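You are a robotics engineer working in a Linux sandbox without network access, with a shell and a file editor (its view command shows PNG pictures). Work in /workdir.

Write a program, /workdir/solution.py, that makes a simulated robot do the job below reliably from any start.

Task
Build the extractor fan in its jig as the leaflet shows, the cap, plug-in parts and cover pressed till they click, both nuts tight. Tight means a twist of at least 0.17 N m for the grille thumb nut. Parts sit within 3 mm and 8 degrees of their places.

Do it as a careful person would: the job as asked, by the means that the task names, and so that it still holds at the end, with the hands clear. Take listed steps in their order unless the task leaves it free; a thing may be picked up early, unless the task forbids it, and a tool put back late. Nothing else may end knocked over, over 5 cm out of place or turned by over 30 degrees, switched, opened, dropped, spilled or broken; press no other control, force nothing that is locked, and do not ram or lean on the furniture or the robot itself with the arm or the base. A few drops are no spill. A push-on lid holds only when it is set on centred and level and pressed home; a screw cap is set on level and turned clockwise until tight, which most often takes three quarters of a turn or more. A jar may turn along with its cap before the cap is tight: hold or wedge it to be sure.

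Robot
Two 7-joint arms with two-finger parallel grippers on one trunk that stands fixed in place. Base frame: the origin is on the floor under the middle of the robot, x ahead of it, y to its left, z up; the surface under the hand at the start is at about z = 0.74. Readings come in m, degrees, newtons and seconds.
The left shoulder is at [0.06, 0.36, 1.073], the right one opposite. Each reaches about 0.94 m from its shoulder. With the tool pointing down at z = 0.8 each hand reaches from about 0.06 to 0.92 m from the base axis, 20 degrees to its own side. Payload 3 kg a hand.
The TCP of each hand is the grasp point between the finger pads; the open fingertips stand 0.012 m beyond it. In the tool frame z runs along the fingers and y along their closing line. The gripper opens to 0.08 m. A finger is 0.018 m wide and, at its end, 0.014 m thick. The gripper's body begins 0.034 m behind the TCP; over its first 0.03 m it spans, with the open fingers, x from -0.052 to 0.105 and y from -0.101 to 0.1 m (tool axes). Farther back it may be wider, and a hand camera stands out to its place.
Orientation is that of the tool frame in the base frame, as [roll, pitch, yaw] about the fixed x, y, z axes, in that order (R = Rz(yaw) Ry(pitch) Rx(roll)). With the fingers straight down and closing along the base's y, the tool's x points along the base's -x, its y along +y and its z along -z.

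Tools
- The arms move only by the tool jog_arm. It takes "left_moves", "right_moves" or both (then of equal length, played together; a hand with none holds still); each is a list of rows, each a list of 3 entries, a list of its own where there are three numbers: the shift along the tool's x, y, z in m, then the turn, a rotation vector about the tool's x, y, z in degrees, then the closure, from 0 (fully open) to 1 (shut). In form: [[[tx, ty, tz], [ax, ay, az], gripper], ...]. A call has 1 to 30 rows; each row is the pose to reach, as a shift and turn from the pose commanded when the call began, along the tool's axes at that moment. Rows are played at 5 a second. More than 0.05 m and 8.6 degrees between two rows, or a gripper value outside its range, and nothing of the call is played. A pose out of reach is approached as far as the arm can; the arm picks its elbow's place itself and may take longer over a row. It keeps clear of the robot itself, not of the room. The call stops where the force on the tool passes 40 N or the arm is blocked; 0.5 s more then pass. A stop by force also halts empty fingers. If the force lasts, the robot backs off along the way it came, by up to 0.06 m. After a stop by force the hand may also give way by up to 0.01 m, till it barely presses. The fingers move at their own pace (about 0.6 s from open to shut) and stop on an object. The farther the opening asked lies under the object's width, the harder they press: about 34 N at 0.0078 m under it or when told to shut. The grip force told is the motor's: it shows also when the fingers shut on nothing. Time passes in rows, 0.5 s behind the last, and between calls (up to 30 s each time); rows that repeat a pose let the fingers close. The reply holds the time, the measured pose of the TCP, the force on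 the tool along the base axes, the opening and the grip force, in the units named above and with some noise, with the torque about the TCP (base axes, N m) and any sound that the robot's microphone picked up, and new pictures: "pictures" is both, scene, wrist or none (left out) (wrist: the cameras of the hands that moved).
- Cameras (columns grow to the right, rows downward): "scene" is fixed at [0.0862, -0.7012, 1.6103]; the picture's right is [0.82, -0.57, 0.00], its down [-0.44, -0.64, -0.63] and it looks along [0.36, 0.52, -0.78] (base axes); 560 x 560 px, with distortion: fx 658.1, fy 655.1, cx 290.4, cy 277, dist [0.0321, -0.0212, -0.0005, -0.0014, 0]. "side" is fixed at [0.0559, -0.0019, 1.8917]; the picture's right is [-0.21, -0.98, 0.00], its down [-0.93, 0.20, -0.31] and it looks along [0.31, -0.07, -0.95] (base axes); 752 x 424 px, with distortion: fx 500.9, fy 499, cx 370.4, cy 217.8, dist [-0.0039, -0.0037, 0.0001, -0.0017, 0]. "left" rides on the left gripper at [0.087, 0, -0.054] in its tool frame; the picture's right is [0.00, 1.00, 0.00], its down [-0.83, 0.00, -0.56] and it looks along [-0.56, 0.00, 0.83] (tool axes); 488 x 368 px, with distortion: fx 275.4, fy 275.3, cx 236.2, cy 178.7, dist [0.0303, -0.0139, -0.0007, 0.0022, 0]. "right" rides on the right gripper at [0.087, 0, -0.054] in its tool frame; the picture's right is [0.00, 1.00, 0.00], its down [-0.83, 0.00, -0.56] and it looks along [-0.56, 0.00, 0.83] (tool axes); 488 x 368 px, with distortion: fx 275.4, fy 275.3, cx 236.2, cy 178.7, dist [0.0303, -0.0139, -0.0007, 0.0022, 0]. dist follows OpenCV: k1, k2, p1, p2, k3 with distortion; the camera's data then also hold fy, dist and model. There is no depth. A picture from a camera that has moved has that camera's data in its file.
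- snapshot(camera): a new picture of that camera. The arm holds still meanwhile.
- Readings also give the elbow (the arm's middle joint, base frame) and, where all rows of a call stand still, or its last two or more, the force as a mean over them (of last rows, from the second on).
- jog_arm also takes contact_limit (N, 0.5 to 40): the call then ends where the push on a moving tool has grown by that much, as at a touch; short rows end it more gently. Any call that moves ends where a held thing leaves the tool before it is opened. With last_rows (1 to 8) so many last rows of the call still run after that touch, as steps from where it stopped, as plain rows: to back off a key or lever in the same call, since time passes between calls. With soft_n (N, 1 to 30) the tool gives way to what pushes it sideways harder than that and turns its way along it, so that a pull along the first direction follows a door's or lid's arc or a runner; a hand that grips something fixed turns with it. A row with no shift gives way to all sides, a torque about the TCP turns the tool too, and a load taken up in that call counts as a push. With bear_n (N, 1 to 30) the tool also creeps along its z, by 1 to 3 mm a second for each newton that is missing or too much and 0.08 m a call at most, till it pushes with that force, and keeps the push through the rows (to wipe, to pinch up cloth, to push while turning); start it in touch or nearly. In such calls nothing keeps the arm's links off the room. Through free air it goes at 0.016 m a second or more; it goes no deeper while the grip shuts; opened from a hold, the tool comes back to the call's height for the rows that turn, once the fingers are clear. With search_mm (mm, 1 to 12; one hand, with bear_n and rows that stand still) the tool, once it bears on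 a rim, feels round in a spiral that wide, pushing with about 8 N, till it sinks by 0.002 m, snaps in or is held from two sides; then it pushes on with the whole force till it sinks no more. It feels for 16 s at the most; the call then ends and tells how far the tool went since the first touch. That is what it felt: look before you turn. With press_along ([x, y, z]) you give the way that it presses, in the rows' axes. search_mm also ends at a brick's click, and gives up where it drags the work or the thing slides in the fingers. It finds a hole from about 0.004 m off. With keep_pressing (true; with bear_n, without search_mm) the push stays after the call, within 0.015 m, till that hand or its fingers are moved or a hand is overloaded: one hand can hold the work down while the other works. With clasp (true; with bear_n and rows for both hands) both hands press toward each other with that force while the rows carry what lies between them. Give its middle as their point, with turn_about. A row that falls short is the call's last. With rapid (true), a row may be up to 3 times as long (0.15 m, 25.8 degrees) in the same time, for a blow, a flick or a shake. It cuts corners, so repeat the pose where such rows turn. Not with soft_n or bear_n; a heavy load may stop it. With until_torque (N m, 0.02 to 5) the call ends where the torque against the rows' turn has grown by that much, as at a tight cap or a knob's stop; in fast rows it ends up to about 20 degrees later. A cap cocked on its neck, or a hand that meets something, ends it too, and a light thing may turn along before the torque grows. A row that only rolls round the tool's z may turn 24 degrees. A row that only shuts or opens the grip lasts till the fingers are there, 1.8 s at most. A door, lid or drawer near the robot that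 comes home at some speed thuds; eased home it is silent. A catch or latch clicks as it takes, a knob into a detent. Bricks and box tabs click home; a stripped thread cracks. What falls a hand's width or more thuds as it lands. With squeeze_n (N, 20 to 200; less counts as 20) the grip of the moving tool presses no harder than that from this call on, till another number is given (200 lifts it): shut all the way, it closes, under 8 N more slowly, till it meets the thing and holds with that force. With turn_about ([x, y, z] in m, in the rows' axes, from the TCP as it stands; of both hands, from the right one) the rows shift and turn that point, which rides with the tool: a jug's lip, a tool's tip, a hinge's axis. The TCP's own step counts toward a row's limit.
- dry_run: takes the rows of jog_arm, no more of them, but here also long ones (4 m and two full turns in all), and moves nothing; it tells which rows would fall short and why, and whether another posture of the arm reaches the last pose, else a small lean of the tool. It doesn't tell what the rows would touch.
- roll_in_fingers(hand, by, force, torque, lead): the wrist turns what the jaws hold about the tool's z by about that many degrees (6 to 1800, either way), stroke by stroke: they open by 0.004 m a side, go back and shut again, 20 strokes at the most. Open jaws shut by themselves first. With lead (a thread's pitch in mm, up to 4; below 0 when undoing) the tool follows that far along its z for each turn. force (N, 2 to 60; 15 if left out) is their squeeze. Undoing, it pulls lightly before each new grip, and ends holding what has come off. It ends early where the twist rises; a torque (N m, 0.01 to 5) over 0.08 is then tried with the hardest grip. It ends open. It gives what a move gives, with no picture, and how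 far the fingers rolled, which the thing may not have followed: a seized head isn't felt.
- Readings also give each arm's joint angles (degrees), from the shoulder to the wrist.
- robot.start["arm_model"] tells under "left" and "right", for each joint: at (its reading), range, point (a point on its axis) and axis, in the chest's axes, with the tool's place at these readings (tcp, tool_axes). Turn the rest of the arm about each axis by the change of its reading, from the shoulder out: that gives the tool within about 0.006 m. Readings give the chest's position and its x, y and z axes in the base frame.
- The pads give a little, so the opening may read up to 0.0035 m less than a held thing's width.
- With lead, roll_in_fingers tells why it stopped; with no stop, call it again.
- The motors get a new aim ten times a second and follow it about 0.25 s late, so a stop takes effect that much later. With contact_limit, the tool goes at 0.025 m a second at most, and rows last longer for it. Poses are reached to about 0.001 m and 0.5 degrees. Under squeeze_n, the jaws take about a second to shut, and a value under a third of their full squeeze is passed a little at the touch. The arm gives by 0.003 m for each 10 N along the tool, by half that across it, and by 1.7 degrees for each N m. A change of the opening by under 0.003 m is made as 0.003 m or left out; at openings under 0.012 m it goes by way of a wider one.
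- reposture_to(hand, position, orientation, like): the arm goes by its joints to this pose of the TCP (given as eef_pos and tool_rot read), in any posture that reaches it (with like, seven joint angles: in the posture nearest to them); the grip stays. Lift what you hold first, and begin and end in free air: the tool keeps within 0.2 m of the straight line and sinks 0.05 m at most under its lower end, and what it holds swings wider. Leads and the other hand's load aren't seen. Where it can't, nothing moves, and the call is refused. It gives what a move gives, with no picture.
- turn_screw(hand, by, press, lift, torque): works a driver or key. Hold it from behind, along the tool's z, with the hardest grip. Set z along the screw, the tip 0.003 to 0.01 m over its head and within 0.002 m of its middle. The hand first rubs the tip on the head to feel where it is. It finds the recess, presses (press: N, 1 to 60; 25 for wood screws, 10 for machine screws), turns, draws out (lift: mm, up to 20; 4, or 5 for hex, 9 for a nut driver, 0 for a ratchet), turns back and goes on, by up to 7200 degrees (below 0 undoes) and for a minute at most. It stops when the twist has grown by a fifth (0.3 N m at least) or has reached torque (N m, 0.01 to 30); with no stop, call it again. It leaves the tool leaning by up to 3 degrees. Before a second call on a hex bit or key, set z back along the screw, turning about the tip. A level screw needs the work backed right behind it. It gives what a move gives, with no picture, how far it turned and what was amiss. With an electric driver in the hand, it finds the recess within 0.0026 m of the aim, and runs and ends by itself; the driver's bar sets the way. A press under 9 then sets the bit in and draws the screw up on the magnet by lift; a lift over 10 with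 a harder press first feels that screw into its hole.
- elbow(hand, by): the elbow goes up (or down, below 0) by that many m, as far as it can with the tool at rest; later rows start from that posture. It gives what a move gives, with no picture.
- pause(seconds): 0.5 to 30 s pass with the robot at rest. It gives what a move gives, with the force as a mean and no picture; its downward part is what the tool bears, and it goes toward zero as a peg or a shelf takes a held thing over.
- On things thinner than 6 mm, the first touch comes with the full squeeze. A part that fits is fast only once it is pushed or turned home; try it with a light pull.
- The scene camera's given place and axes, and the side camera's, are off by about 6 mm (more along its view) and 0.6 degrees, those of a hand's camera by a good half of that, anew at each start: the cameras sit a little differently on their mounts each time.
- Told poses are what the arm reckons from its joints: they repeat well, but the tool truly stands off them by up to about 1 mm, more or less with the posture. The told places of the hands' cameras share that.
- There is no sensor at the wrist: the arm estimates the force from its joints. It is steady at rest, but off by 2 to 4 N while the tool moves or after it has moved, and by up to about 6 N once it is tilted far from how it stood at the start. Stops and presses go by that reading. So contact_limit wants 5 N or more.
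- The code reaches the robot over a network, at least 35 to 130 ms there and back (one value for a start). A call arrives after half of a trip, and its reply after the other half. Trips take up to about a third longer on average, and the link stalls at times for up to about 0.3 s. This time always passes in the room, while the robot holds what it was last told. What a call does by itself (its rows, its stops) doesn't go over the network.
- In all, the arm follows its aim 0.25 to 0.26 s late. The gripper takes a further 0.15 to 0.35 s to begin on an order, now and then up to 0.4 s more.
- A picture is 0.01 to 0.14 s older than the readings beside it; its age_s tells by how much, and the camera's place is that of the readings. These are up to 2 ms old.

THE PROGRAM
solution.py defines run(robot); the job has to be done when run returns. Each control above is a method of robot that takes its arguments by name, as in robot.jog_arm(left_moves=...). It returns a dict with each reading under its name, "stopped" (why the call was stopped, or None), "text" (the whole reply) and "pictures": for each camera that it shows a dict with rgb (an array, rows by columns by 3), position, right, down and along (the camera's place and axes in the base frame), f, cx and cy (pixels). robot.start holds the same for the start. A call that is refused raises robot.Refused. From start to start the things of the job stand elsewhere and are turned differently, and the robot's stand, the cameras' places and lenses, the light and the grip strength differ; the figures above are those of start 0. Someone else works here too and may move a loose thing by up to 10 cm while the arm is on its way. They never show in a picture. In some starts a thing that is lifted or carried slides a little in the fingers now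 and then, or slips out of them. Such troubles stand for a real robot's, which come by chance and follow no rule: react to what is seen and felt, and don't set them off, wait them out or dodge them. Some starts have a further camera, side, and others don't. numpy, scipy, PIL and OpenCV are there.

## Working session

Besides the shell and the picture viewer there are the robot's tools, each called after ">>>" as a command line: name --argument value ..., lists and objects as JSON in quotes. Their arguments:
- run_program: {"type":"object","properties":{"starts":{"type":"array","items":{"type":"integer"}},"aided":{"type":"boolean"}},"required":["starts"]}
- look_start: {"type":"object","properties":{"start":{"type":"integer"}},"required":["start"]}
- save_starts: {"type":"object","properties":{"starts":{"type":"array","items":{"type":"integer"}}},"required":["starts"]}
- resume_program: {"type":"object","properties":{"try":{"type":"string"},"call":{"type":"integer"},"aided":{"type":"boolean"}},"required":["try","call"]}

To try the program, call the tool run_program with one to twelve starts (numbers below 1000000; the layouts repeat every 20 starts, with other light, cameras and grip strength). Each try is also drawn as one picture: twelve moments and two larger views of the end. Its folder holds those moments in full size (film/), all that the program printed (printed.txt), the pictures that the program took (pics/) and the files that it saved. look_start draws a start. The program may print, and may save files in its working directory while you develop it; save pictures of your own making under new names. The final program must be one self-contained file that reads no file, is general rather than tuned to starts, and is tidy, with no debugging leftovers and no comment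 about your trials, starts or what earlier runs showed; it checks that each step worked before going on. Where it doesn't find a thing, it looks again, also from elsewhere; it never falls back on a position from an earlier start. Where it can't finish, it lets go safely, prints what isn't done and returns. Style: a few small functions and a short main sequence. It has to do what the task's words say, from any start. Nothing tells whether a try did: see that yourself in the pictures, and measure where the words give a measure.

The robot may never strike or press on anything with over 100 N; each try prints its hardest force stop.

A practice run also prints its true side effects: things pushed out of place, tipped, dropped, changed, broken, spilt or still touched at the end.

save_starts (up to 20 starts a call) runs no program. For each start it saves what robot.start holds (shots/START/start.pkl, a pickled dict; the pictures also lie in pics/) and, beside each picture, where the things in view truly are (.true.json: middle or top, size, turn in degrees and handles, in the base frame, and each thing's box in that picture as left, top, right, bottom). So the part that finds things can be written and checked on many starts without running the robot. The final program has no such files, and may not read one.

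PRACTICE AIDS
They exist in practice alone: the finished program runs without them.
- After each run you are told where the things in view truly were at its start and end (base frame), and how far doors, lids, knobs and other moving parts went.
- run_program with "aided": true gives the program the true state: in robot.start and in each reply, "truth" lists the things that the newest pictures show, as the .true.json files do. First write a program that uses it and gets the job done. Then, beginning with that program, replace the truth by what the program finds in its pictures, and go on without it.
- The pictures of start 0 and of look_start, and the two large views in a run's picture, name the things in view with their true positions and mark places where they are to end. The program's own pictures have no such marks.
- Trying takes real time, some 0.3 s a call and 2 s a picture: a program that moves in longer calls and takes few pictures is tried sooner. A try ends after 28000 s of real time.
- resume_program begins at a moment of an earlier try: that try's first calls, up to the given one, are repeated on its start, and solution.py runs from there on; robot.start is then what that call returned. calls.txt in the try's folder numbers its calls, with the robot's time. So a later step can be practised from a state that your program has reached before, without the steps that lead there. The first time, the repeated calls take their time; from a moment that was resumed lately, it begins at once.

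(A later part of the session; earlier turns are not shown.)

>>> run_program --starts '[227,228,229,230,231,232,233,234,235,236,237,238]' --aided false

```text
start 227: the program ran to its end; ended at 1381 s after 532 calls; force stops 0; side effects: none; picture: runs/046_start227/film.png
truly, at the start (base frame, m): fan motor middle [0.277, -0.027, 0.775], turned -48.0 degrees; fan impeller middle [0.344, 0.371, 0.753], turned -151.0 degrees; capacitor middle [0.302, -0.339, 0.753], turned -113.0 degrees; grille spacer middle [0.351, -0.059, 0.755], turned -90.0 degrees; grille spacer middle [0.347, -0.165, 0.755], turned 38.0 degrees; fan grille middle [0.509, 0.313, 0.749], turned -88.0 degrees; shaft cap middle [0.289, 0.203, 0.747], turned -171.0 degrees; timer module middle [0.315, 0.053, 0.748], turned -45.0 degrees; damp sensor middle [0.583, -0.392, 0.748], turned -20.0 degrees; terminal block middle [0.393, -0.155, 0.747], turned 10.0 degrees; wiring cover middle [0.588, -0.152, 0.756], turned 64.0 degrees; grille thumb nut middle [0.314, -0.234, 0.747], turned 48.0 degrees; grille thumb nut middle [0.516, -0.281, 0.747], turned -37.0 degrees; extractor fan leaflet middle [0.762, 0.131, 0.873], turned -95.0 degrees; fan housing middle [0.495, 0.05, 0.807], turned -90.0 degrees
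truly, at the end (base frame, m): fan motor middle [0.496, 0.074, 0.797], turned -14.0 degrees; fan impeller middle [0.495, 0.074, 0.81], turned -178.0 degrees; capacitor middle [0.508, -0.02, 0.826], turned -83.0 degrees; grille spacer middle [0.544, 0.025, 0.828], turned -46.0 degrees; grille spacer middle [0.447, 0.124, 0.828], turned 67.0 degrees; fan grille middle [0.496, 0.075, 0.852], turned -91.0 degrees; shaft cap middle [0.496, 0.074, 0.83], turned 161.0 degrees; timer module middle [0.449, -0.019, 0.825], turned 89.0 degrees; damp sensor middle [0.478, -0.019, 0.825], turned 1.0 degrees; terminal block middle [0.539, -0.02, 0.825], turned -90.0 degrees; wiring cover middle [0.494, -0.019, 0.829], turned 89.0 degrees; grille thumb nut middle [0.447, 0.124, 0.855], turned 61.0 degrees; grille thumb nut middle [0.544, 0.025, 0.855], turned -16.0 degrees
Trying again: the timer module is not where it was.

start 228: the program ran to its end; ended at 1587 s after 690 calls; force stops 1, the hardest at 40 N; side effects: none; picture: runs/046_start228/film.png
truly, at the start (base frame, m): fan motor middle [0.545, 0.227, 0.775], turned 18.0 degrees; fan impeller middle [0.325, 0.222, 0.753], turned 45.0 degrees; capacitor middle [0.511, -0.156, 0.753], turned -58.0 degrees; grille spacer middle [0.36, -0.332, 0.755], turned 58.0 degrees; grille spacer middle [0.329, 0.015, 0.755], turned 17.0 degrees; fan grille middle [0.412, 0.409, 0.749], turned -2.0 degrees; shaft cap middle [0.456, 0.22, 0.747], turned -117.0 degrees; timer module middle [0.509, -0.344, 0.748], turned -157.0 degrees; damp sensor middle [0.304, -0.261, 0.748], turned -169.0 degrees; terminal block middle [0.339, 0.104, 0.747], turned 137.0 degrees; wiring cover middle [0.63, -0.031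, 0.756], turned 11.0 degrees; grille thumb nut middle [0.299, -0.023, 0.747], turned 173.0 degrees; grille thumb nut middle [0.326, -0.082, 0.747], turned 164.0 degrees; fan housing middle [0.495, 0.05, 0.807], turned -90.0 degrees; extractor fan leaflet middle [0.811, 0.079, 0.873], turned -82.0 degrees
truly, at the end (base frame, m): fan motor middle [0.496, 0.075, 0.797], turned -18.0 degrees; fan impeller middle [0.497, 0.076, 0.81], turned 36.0 degrees; capacitor middle [0.51, -0.019, 0.826], turned -19.0 degrees; grille spacer middle [0.446, 0.124, 0.828], turned 90.0 degrees; grille spacer middle [0.544, 0.027, 0.828], turned 78.0 degrees; fan grille middle [0.496, 0.076, 0.852], turned -90.0 degrees; shaft cap middle [0.496, 0.075, 0.83], turned -131.0 degrees; timer module middle [0.451, -0.019, 0.825], turned -90.0 degrees; damp sensor middle [0.48, -0.019, 0.825], turned -91.0 degrees; terminal block middle [0.541, -0.019, 0.825], turned 90.0 degrees; wiring cover middle [0.496, -0.019, 0.829], turned 90.0 degrees; grille thumb nut middle [0.447, 0.124, 0.855], turned 174.0 degrees; grille thumb nut middle [0.545, 0.026, 0.855], turned -178.0 degrees
Trying again: the capacitor slipped out of the fingers.
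Trying again: no hand gets at the wiring cover.

start 229: the program ran to its end; ended at 1257 s after 569 calls; force stops 0; side effects: none; picture: runs/046_start229/film.png
truly, at the start (base frame, m): fan motor middle [0.397, 0.22, 0.775], turned 67.0 degrees; fan impeller middle [0.452, 0.118, 0.753], turned 171.0 degrees; capacitor middle [0.569, -0.192, 0.753], turned 17.0 degrees; grille spacer middle [0.569, -0.283, 0.755], turned 48.0 degrees; grille spacer middle [0.507, -0.382, 0.755], turned -70.0 degrees; fan grille middle [0.524, 0.314, 0.749], turned -48.0 degrees; shaft cap middle [0.726, -0.095, 0.747], turned 61.0 degrees; timer module middle [0.787, -0.413, 0.748], turned -169.0 degrees; damp sensor middle [0.711, -0.317, 0.748], turned -140.0 degrees; terminal block middle [0.42, 0.004, 0.747], turned -25.0 degrees; wiring cover middle [0.517, -0.267, 0.756], turned -4.0 degrees; grille thumb nut middle [0.463, -0.166, 0.747], turned 121.0 degrees; grille thumb nut middle [0.429, -0.351, 0.747], turned -158.0 degrees; fan housing middle [0.595, -0.05, 0.807], turned -90.0 degrees; extractor fan leaflet middle [0.883, -0.145, 0.873], turned -94.0 degrees
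truly, at the end (base frame, m): fan motor middle [0.595, -0.025, 0.797], turned 33.0 degrees; fan impeller middle [0.595, -0.025, 0.81], turned 154.0 degrees; grille spacer middle [0.644, -0.075, 0.828], turned 62.0 degrees; grille spacer middle [0.547, 0.025, 0.828], turned -25.0 degrees; fan grille middle [0.596, -0.025, 0.852], turned -91.0 degrees; shaft cap middle [0.595, -0.025, 0.83], turned 59.0 degrees; timer module middle [0.549, -0.119, 0.825], turned -90.0 degrees; damp sensor middle [0.578, -0.119, 0.825], turned 88.0 degrees; terminal block middle [0.639, -0.119, 0.825], turned -90.0 degrees; wiring cover middle [0.594, -0.119, 0.829], turned -91.0 degrees; grille thumb nut middle [0.644, -0.075, 0.855], turned 141.0 degrees; grille thumb nut middle [0.547, 0.024, 0.855], turned -136.0 degrees

start 230: the program ran to its end; ended at 1250 s after 521 calls; force stops 0; side effects: none; picture: runs/046_start230/film.png
truly, at the start (base frame, m): fan motor middle [0.519, 0.265, 0.775], turned -55.0 degrees; fan impeller middle [0.408, 0.189, 0.753], turned 135.0 degrees; capacitor middle [0.392, 0.048, 0.753], turned -86.0 degrees; grille spacer middle [0.726, -0.358, 0.755], turned 109.0 degrees; grille spacer middle [0.419, -0.346, 0.755], turned 43.0 degrees; fan grille middle [0.703, 0.303, 0.749], turned 46.0 degrees; shaft cap middle [0.354, 0.069, 0.747], turned 73.0 degrees; timer module middle [0.48, -0.182, 0.748], turned 38.0 degrees; damp sensor middle [0.355, -0.231, 0.748], turned 26.0 degrees; terminal block middle [0.482, -0.374, 0.747], turned 9.0 degrees; wiring cover middle [0.564, -0.239, 0.756], turned 176.0 degrees; grille thumb nut middle [0.396, -0.275, 0.747], turned 30.0 degrees; grille thumb nut middle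 [0.665, -0.096, 0.747], turned 10.0 degrees; fan housing middle [0.545, 0.0, 0.807], turned -90.0 degrees; extractor fan leaflet middle [0.84, -0.054, 0.873], turned -81.0 degrees
truly, at the end (base frame, m): fan motor middle [0.545, 0.025, 0.797], turned -83.0 degrees; fan impeller middle [0.545, 0.025, 0.81], turned 135.0 degrees; capacitor middle [0.559, -0.069, 0.826], turned -85.0 degrees; grille spacer middle [0.594, -0.024, 0.828], turned 138.0 degrees; grille spacer middle [0.496, 0.074, 0.828], turned 90.0 degrees; fan grille middle [0.545, 0.025, 0.852], turned 90.0 degrees; shaft cap middle [0.545, 0.025, 0.83], turned 88.0 degrees; timer module middle [0.5, -0.069, 0.825], turned 89.0 degrees; damp sensor middle [0.529, -0.069, 0.825], turned 1.0 degrees; terminal block middle [0.59, -0.069, 0.825], turned 91.0 degrees; wiring cover middle [0.545, -0.069, 0.829], turned 90.0 degrees; grille thumb nut middle [0.496, 0.074, 0.855], turned 48.0 degrees; grille thumb nut middle [0.594, -0.024, 0.855], turned -1.0 degrees

start 231: the program ran to its end; ended at 1517 s after 684 calls; force stops 0; side effects: none; picture: runs/046_start231/film.png
truly, at the start (base frame, m): fan motor middle [0.499, 0.196, 0.775], turned -89.0 degrees; fan impeller middle [0.32, -0.01, 0.753], turned -121.0 degrees; capacitor middle [0.4, -0.4, 0.753], turned 100.0 degrees; grille spacer middle [0.591, -0.239, 0.755], turned -58.0 degrees; grille spacer middle [0.362, -0.328, 0.755], turned 68.0 degrees; fan grille middle [0.357, 0.256, 0.749], turned -96.0 degrees; shaft cap middle [0.489, 0.336, 0.747], turned 68.0 degrees; timer module middle [0.427, -0.209, 0.748], turned 40.0 degrees; damp sensor middle [0.47, -0.138, 0.748], turned -20.0 degrees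; terminal block middle [0.594, -0.149, 0.747], turned 73.0 degrees; wiring cover middle [0.613, -0.385, 0.756], turned -99.0 degrees; grille thumb nut middle [0.37, -0.136, 0.747], turned 129.0 degrees; grille thumb nut middle [0.527, -0.19, 0.747], turned 59.0 degrees; extractor fan leaflet middle [0.787, -0.071, 0.873], turned -92.0 degrees; fan housing middle [0.495, 0.0, 0.807], turned -90.0 degrees
truly, at the end (base frame, m): fan motor middle [0.494, 0.025, 0.797], turned -146.0 degrees; fan impeller middle [0.494, 0.025, 0.81], turned -103.0 degrees; capacitor middle [0.509, -0.068, 0.826], turned 145.0 degrees; grille spacer middle [0.545, -0.024, 0.828], turned -45.0 degrees; grille spacer middle [0.446, 0.074, 0.828], turned 93.0 degrees; fan grille middle [0.495, 0.026, 0.852], turned -90.0 degrees; shaft cap middle [0.494, 0.025, 0.83], turned 37.0 degrees; timer module middle [0.45, -0.069, 0.825], turned 91.0 degrees; damp sensor middle [0.479, -0.069, 0.825], turned 2.0 degrees; terminal block middle [0.54, -0.069, 0.825], turned 90.0 degrees; wiring cover middle [0.495, -0.069, 0.829], turned -90.0 degrees; grille thumb nut middle [0.446, 0.074, 0.855], turned -45.0 degrees; grille thumb nut middle [0.544, -0.024, 0.855], turned 63.0 degrees
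Trying again: the terminal block slipped out of the fingers.
Trying again: the thumb nut slipped out of the fingers.
Trying again: the thumb nut is not where it was.

start 232: the program ran to its end; ended at 1625 s after 865 calls; force stops 1, the hardest at 40 N; side effects: none; picture: runs/046_start232/film.png
truly, at the start (base frame, m): fan motor middle [0.457, 0.115, 0.775], turned 130.0 degrees; fan impeller middle [0.454, 0.273, 0.753], turned -109.0 degrees; capacitor middle [0.357, -0.262, 0.753], turned -64.0 degrees; grille spacer middle [0.478, -0.303, 0.755], turned -93.0 degrees; grille spacer middle [0.633, -0.45, 0.755], turned 99.0 degrees; fan grille middle [0.619, 0.243, 0.749], turned 172.0 degrees; shaft cap middle [0.671, -0.018, 0.747], turned -52.0 degrees; timer module middle [0.397, -0.019, 0.748], turned 92.0 degrees; damp sensor middle [0.415, -0.234, 0.748], turned -139.0 degrees; terminal block middle [0.479, -0.238, 0.747], turned 53.0 degrees; wiring cover middle [0.724, -0.268, 0.756], turned -88.0 degrees; grille thumb nut middle [0.552, -0.217, 0.747], turned 116.0 degrees; grille thumb nut middle [0.436, -0.385, 0.747], turned 30.0 degrees; extractor fan leaflet middle [0.822, 0.045, 0.873], turned -91.0 degrees; fan housing middle [0.545, -0.05, 0.807], turned -90.0 degrees
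truly, at the end (base frame, m): fan motor middle [0.545, -0.025, 0.797], turned 160.0 degrees; fan impeller middle [0.545, -0.025, 0.81], turned -135.0 degrees; capacitor middle [0.559, -0.118, 0.826], turned -50.0 degrees; grille spacer middle [0.594, -0.074, 0.828], turned -81.0 degrees; grille spacer middle [0.497, 0.024, 0.828], turned 143.0 degrees; fan grille middle [0.562, 0.079, 0.795], turned 158.0 degrees; shaft cap middle [0.545, -0.025, 0.83], turned -68.0 degrees; timer module middle [0.501, -0.119, 0.825], turned 90.0 degrees; damp sensor middle [0.53, -0.119, 0.825], turned -179.0 degrees; terminal block middle [0.591, -0.118, 0.825], turned 90.0 degrees; wiring cover middle [0.546, -0.119, 0.829], turned -90.0 degrees; grille thumb nut middle [0.552, -0.217, 0.747], turned 116.0 degrees; grille thumb nut middle [0.436, -0.385, 0.747], turned 30.0 degrees
Trying again: the timer module is not where it was.
Trying again: the grille slipped out of the fingers.
Trying again: the grille was not found.
Trying again: the grille was not found.
Trying again: the grille was not found.
Trying again: the grille was not found.
Trying again: the grille was not found.
Trying again: the grille was not found.
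Trying again: the grille was not found.
Trying again: the grille was not found.
Trying again: the grille was not found.
Stopped: the grille was not found. Not fitted: grille, thumb nut, thumb nut.

start 233: the program ran to its end; ended at 1542 s after 671 calls; force stops 0; side effects: none; picture: runs/046_start233/film.png
truly, at the start (base frame, m): fan motor middle [0.548, 0.112, 0.775], turned 54.0 degrees; fan impeller middle [0.421, 0.385, 0.753], turned -145.0 degrees; capacitor middle [0.309, -0.387, 0.753], turned -130.0 degrees; grille spacer middle [0.403, -0.309, 0.755], turned -169.0 degrees; grille spacer middle [0.311, -0.073, 0.755], turned -144.0 degrees; fan grille middle [0.584, 0.301, 0.749], turned -161.0 degrees; shaft cap middle [0.516, 0.193, 0.747], turned -154.0 degrees; timer module middle [0.609, -0.299, 0.748], turned -5.0 degrees; damp sensor middle [0.602, -0.216, 0.748], turned 53.0 degrees; terminal block middle [0.424, -0.221, 0.747], turned -118.0 degrees; wiring cover middle [0.416, -0.39, 0.756], turned -63.0 degrees; grille thumb nut middle [0.557, -0.315, 0.747], turned -4.0 degrees; grille thumb nut middle [0.614, -0.153, 0.747], turned 76.0 degrees; fan housing middle [0.495, -0.05, 0.807], turned -90.0 degrees; extractor fan leaflet middle [0.768, -0.117, 0.873], turned -92.0 degrees
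truly, at the end (base frame, m): fan motor middle [0.494, -0.024, 0.797], turned -7.0 degrees; fan impeller middle [0.494, -0.025, 0.81], turned 178.0 degrees; capacitor middle [0.509, -0.118, 0.826], turned -100.0 degrees; grille spacer middle [0.446, 0.024, 0.828], turned -153.0 degrees; grille spacer middle [0.544, -0.074, 0.828], turned -97.0 degrees; fan grille middle [0.495, -0.024, 0.852], turned 90.0 degrees; shaft cap middle [0.494, -0.024, 0.83], turned -172.0 degrees; timer module middle [0.45, -0.118, 0.825], turned 90.0 degrees; damp sensor middle [0.479, -0.118, 0.825], turned 92.0 degrees; terminal block middle [0.54, -0.118, 0.825], turned -90.0 degrees; wiring cover middle [0.495, -0.118, 0.829], turned -90.0 degrees; grille thumb nut middle [0.544, -0.073, 0.855], turned 16.0 degrees; grille thumb nut middle [0.446, 0.025, 0.855], turned 80.0 degrees
Trying again: the thumb nut is not where it was.
Trying again: the damp sensor slipped out of the fingers.
Trying again: the capacitor was not found.

start 234: the program ran to its end; ended at 1334 s after 542 calls; force stops 0; side effects: none; picture: runs/046_start234/film.png
truly, at the start (base frame, m): fan motor middle [0.372, 0.18, 0.775], turned 127.0 degrees; fan impeller middle [0.398, 0.35, 0.753], turned 102.0 degrees; capacitor middle [0.612, -0.147, 0.753], turned -6.0 degrees; grille spacer middle [0.75, -0.123, 0.755], turned -168.0 degrees; grille spacer middle [0.589, -0.256, 0.755], turned 162.0 degrees; fan grille middle [0.529, 0.279, 0.749], turned 2.0 degrees; shaft cap middle [0.4, 0.104, 0.747], turned 36.0 degrees; timer module middle [0.685, 0.014, 0.748], turned -68.0 degrees; damp sensor middle [0.743, 0.036, 0.748], turned -84.0 degrees; terminal block middle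 [0.537, -0.265, 0.747], turned -163.0 degrees; wiring cover middle [0.397, -0.316, 0.756], turned -36.0 degrees; grille thumb nut middle [0.53, -0.092, 0.747], turned 106.0 degrees; grille thumb nut middle [0.605, -0.105, 0.747], turned -120.0 degrees; fan housing middle [0.545, 0.05, 0.807], turned -90.0 degrees; extractor fan leaflet middle [0.88, -0.017, 0.873], turned -87.0 degrees
truly, at the end (base frame, m): fan motor middle [0.545, 0.074, 0.797], turned 111.0 degrees; fan impeller middle [0.545, 0.075, 0.81], turned 74.0 degrees; capacitor middle [0.558, -0.02, 0.826], turned 53.0 degrees; grille spacer middle [0.594, 0.025, 0.828], turned -93.0 degrees; grille spacer middle [0.497, 0.125, 0.828], turned -168.0 degrees; fan grille middle [0.545, 0.075, 0.852], turned -91.0 degrees; shaft cap middle [0.545, 0.074, 0.83], turned 19.0 degrees; timer module middle [0.499, -0.019, 0.825], turned 89.0 degrees; damp sensor middle [0.528, -0.019, 0.825], turned 0.0 degrees; terminal block middle [0.589, -0.02, 0.825], turned -90.0 degrees; wiring cover middle [0.544, -0.019, 0.829], turned 89.0 degrees; grille thumb nut middle [0.497, 0.124, 0.855], turned 127.0 degrees; grille thumb nut middle [0.594, 0.025, 0.855], turned -116.0 degrees

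start 235: the program ran to its end; ended at 1264 s after 552 calls; force stops 1, the hardest at 40 N; side effects: none; picture: runs/046_start235/film.png
truly, at the start (base frame, m): fan motor middle [0.396, -0.104, 0.775], turned 33.0 degrees; fan impeller middle [0.441, 0.283, 0.753], turned -157.0 degrees; capacitor middle [0.407, -0.018, 0.753], turned 22.0 degrees; grille spacer middle [0.365, -0.248, 0.755], turned 8.0 degrees; grille spacer middle [0.411, -0.314, 0.755], turned 23.0 degrees; fan grille middle [0.647, 0.199, 0.749], turned 175.0 degrees; shaft cap middle [0.365, 0.147, 0.747], turned -138.0 degrees; timer module middle [0.626, -0.444, 0.748], turned -175.0 degrees; damp sensor middle [0.673, -0.317, 0.748], turned -133.0 degrees; terminal block middle [0.501, -0.231, 0.747], turned -149.0 degrees; wiring cover middle [0.589, -0.269, 0.756], turned 19.0 degrees; grille thumb nut middle [0.683, -0.185, 0.747], turned 148.0 degrees; grille thumb nut middle [0.434, -0.264, 0.747], turned -152.0 degrees; fan housing middle [0.545, -0.05, 0.807], turned -90.0 degrees; extractor fan leaflet middle [0.852, -0.13, 0.873], turned -86.0 degrees
truly, at the end (base frame, m): fan motor middle [0.545, -0.025, 0.797], turned 49.0 degrees; fan impeller middle [0.545, -0.025, 0.81], turned -179.0 degrees; capacitor middle [0.558, -0.119, 0.826], turned -35.0 degrees; grille spacer middle [0.593, -0.074, 0.828], turned 45.0 degrees; grille spacer middle [0.496, 0.025, 0.828], turned 45.0 degrees; fan grille middle [0.545, -0.025, 0.852], turned 90.0 degrees; shaft cap middle [0.545, -0.025, 0.83], turned -167.0 degrees; timer module middle [0.499, -0.119, 0.825], turned -91.0 degrees; damp sensor middle [0.528, -0.119, 0.825], turned -179.0 degrees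; terminal block middle [0.589, -0.119, 0.825], turned -92.0 degrees; wiring cover middle [0.544, -0.119, 0.829], turned 90.0 degrees; grille thumb nut middle [0.594, -0.074, 0.855], turned 78.0 degrees; grille thumb nut middle [0.496, 0.024, 0.855], turned -165.0 degrees

start 236: the program ran to its end; ended at 1299 s after 553 calls; force stops 0; side effects: none; picture: runs/046_start236/film.png
truly, at the start (base frame, m): fan motor middle [0.496, 0.163, 0.775], turned 9.0 degrees; fan impeller middle [0.594, 0.343, 0.753], turned -6.0 degrees; capacitor middle [0.567, -0.28, 0.753], turned 170.0 degrees; grille spacer middle [0.432, -0.306, 0.755], turned 74.0 degrees; grille spacer middle [0.401, -0.103, 0.755], turned 35.0 degrees; fan grille middle [0.746, 0.379, 0.749], turned 112.0 degrees; shaft cap middle [0.43, 0.088, 0.747], turned 176.0 degrees; timer module middle [0.582, -0.364, 0.748], turned -78.0 degrees; damp sensor middle [0.443, -0.191, 0.748], turned -121.0 degrees; terminal block middle [0.464, -0.103, 0.747], turned 31.0 degrees; wiring cover middle [0.811, -0.353, 0.756], turned 150.0 degrees; grille thumb nut middle [0.707, -0.084, 0.747], turned 137.0 degrees; grille thumb nut middle [0.627, -0.231, 0.747], turned 157.0 degrees; fan housing middle [0.595, 0.0, 0.807], turned -90.0 degrees
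truly, at the end (base frame, m): fan motor middle [0.596, 0.025, 0.797], turned 33.0 degrees; fan impeller middle [0.597, 0.025, 0.81], turned -38.0 degrees; capacitor middle [0.609, -0.069, 0.826], turned -174.0 degrees; grille spacer middle [0.547, 0.075, 0.828], turned 103.0 degrees; grille spacer middle [0.644, -0.025, 0.828], turned 35.0 degrees; fan grille middle [0.596, 0.025, 0.852], turned 89.0 degrees; shaft cap middle [0.596, 0.025, 0.83], turned 167.0 degrees; timer module middle [0.55, -0.069, 0.825], turned -91.0 degrees; damp sensor middle [0.579, -0.069, 0.825], turned 89.0 degrees; terminal block middle [0.64, -0.069, 0.825], turned 89.0 degrees; wiring cover middle [0.595, -0.069, 0.829], turned 89.0 degrees; grille thumb nut middle [0.547, 0.074, 0.855], turned 135.0 degrees; grille thumb nut middle [0.644, -0.024, 0.855], turned 165.0 degrees

start 237: the program ran to its end; ended at 1405 s after 579 calls; force stops 2, the hardest at 59 N; side effects: none; picture: runs/046_start237/film.png
truly, at the start (base frame, m): fan motor middle [0.663, 0.098, 0.775], turned -39.0 degrees; fan impeller middle [0.434, 0.27, 0.753], turned 167.0 degrees; capacitor middle [0.58, -0.255, 0.753], turned 147.0 degrees; grille spacer middle [0.422, -0.251, 0.755], turned 47.0 degrees; grille spacer middle [0.66, -0.264, 0.755], turned -168.0 degrees; fan grille middle [0.622, 0.274, 0.749], turned 89.0 degrees; shaft cap middle [0.498, 0.127, 0.747], turned 7.0 degrees; timer module middle [0.567, -0.334, 0.748], turned 136.0 degrees; damp sensor middle [0.402, -0.438, 0.748], turned 72.0 degrees; terminal block middle [0.528, -0.447, 0.747], turned -44.0 degrees; wiring cover middle [0.62, -0.435, 0.756], turned -44.0 degrees; grille thumb nut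 middle [0.356, -0.072, 0.747], turned -14.0 degrees; grille thumb nut middle [0.443, -0.334, 0.747], turned -146.0 degrees; fan housing middle [0.545, -0.05, 0.807], turned -90.0 degrees
truly, at the end (base frame, m): fan motor middle [0.546, -0.024, 0.797], turned -57.0 degrees; fan impeller middle [0.546, -0.024, 0.81], turned 136.0 degrees; capacitor middle [0.56, -0.119, 0.826], turned -169.0 degrees; grille spacer middle [0.497, 0.024, 0.828], turned 45.0 degrees; grille spacer middle [0.595, -0.074, 0.828], turned -76.0 degrees; fan grille middle [0.546, -0.025, 0.852], turned 90.0 degrees; shaft cap middle [0.546, -0.024, 0.83], turned 45.0 degrees; timer module middle [0.501, -0.119, 0.825], turned -89.0 degrees; damp sensor middle [0.53, -0.119, 0.825], turned 92.0 degrees; terminal block middle [0.591, -0.119, 0.825], turned -89.0 degrees; wiring cover middle [0.546, -0.119, 0.829], turned -90.0 degrees; grille thumb nut middle [0.595, -0.074, 0.855], turned 20.0 degrees; grille thumb nut middle [0.497, 0.024, 0.855], turned -111.0 degrees
Trying again: the spacer slipped out of the fingers.

start 238: the program ran to its end; ended at 1341 s after 563 calls; force stops 1, the hardest at 40 N; side effects: none; picture: runs/046_start238/film.png
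truly, at the start (base frame, m): fan motor middle [0.426, 0.259, 0.775], turned 114.0 degrees; fan impeller middle [0.374, 0.393, 0.753], turned 59.0 degrees; capacitor middle [0.301, -0.242, 0.753], turned -85.0 degrees; grille spacer middle [0.581, -0.098, 0.755], turned 141.0 degrees; grille spacer middle [0.395, -0.417, 0.755], turned 108.0 degrees; fan grille middle [0.57, 0.425, 0.749], turned 84.0 degrees; shaft cap middle [0.631, 0.226, 0.747], turned 111.0 degrees; timer module middle [0.353, 0.089, 0.748], turned -72.0 degrees; damp sensor middle [0.534, -0.25, 0.748], turned 151.0 degrees; terminal block middle [0.662, -0.112, 0.747], turned -127.0 degrees; wiring cover middle [0.429, -0.336, 0.756], turned -96.0 degrees; grille thumb nut middle [0.629, -0.051, 0.747], turned -71.0 degrees; grille thumb nut middle [0.353, -0.139, 0.747], turned -84.0 degrees; fan housing middle [0.495, 0.05, 0.807], turned -90.0 degrees; extractor fan leaflet middle [0.806, 0.168, 0.873], turned -101.0 degrees
truly, at the end (base frame, m): fan motor middle [0.495, 0.075, 0.797], turned 55.0 degrees; fan impeller middle [0.495, 0.075, 0.81], turned 1.0 degrees; capacitor middle [0.508, -0.019, 0.826], turned -56.0 degrees; grille spacer middle [0.543, 0.026, 0.828], turned 132.0 degrees; grille spacer middle [0.447, 0.125, 0.828], turned 168.0 degrees; fan grille middle [0.495, 0.075, 0.852], turned 89.0 degrees; shaft cap middle [0.495, 0.075, 0.83], turned 97.0 degrees; timer module middle [0.449, -0.019, 0.825], turned -91.0 degrees; damp sensor middle [0.478, -0.019, 0.825], turned -180.0 degrees; terminal block middle [0.539, -0.019, 0.825], turned -90.0 degrees; wiring cover middle [0.494, -0.019, 0.829], turned -91.0 degrees; grille thumb nut middle [0.544, 0.026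, 0.855], turned -143.0 degrees; grille thumb nut middle [0.446, 0.124, 0.855], turned -80.0 degrees
Trying again: the damp sensor is not where it was.
```

```bash
cd /workdir; ls runs/046_start232/film | head -20; ls runs/046_start232/pics | tail -26 | grep png | tr '\n' ' '; grep -n -i -E "force|stop" runs/046_start237/calls.txt | head; head -3 runs/046_start237/calls.txt
```

```text
00_0s.png
01_48s.png
02_90s.png
03_167s.png
04_248s.png
05_386s.png
06_534s.png
07_781s.png
08_919s.png
09_1131s.png
10_1324s.png
11_1625s.png
890_left.png 897_right.png 899_right.png 901_right.png 903_right.png 905_right.png 907_right.png 913_left.png 915_left.png 917_left.png 919_left.png 921_left.png 923_left.png 1 4.0 s jog_arm
2 5.7 s jog_arm
3 6.9 s reposture_to
```

View /workdir/runs/046_start232/film.png

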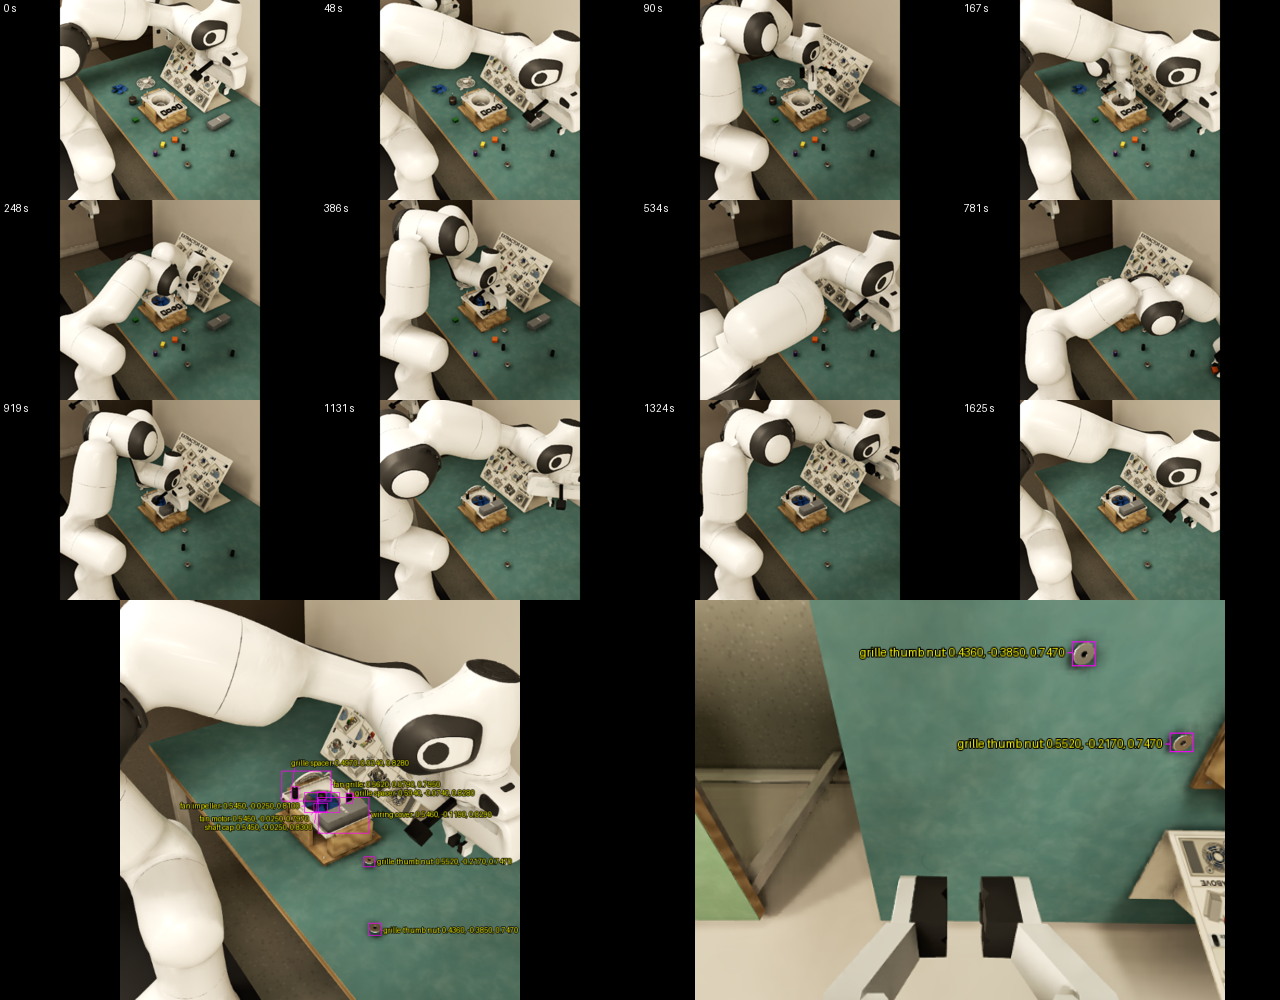

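```bash
cd /workdir; cmp solution.py clean_046.py && echo same; wc -l solution.py; grep -nE "open\(|truth|pickle|\.json|imwrite|np\.save|np\.load" solution.py; python -c "import ast;ast.parse(open('solution.py').read());print('parses')"; cat runs/046_start232/printed.txt | head -30
```

```text
same
1409 solution.py
parses
Trying again: the timer module is not where it was.
Trying again: the grille slipped out of the fingers.
Trying again: the grille was not found.
Trying again: the grille was not found.
Trying again: the grille was not found.
Trying again: the grille was not found.
Trying again: the grille was not found.
Trying again: the grille was not found.
Trying again: the grille was not found.
Trying again: the grille was not found.
Trying again: the grille was not found.
Stopped: the grille was not found. Not fitted: grille, thumb nut, thumb nut.
```

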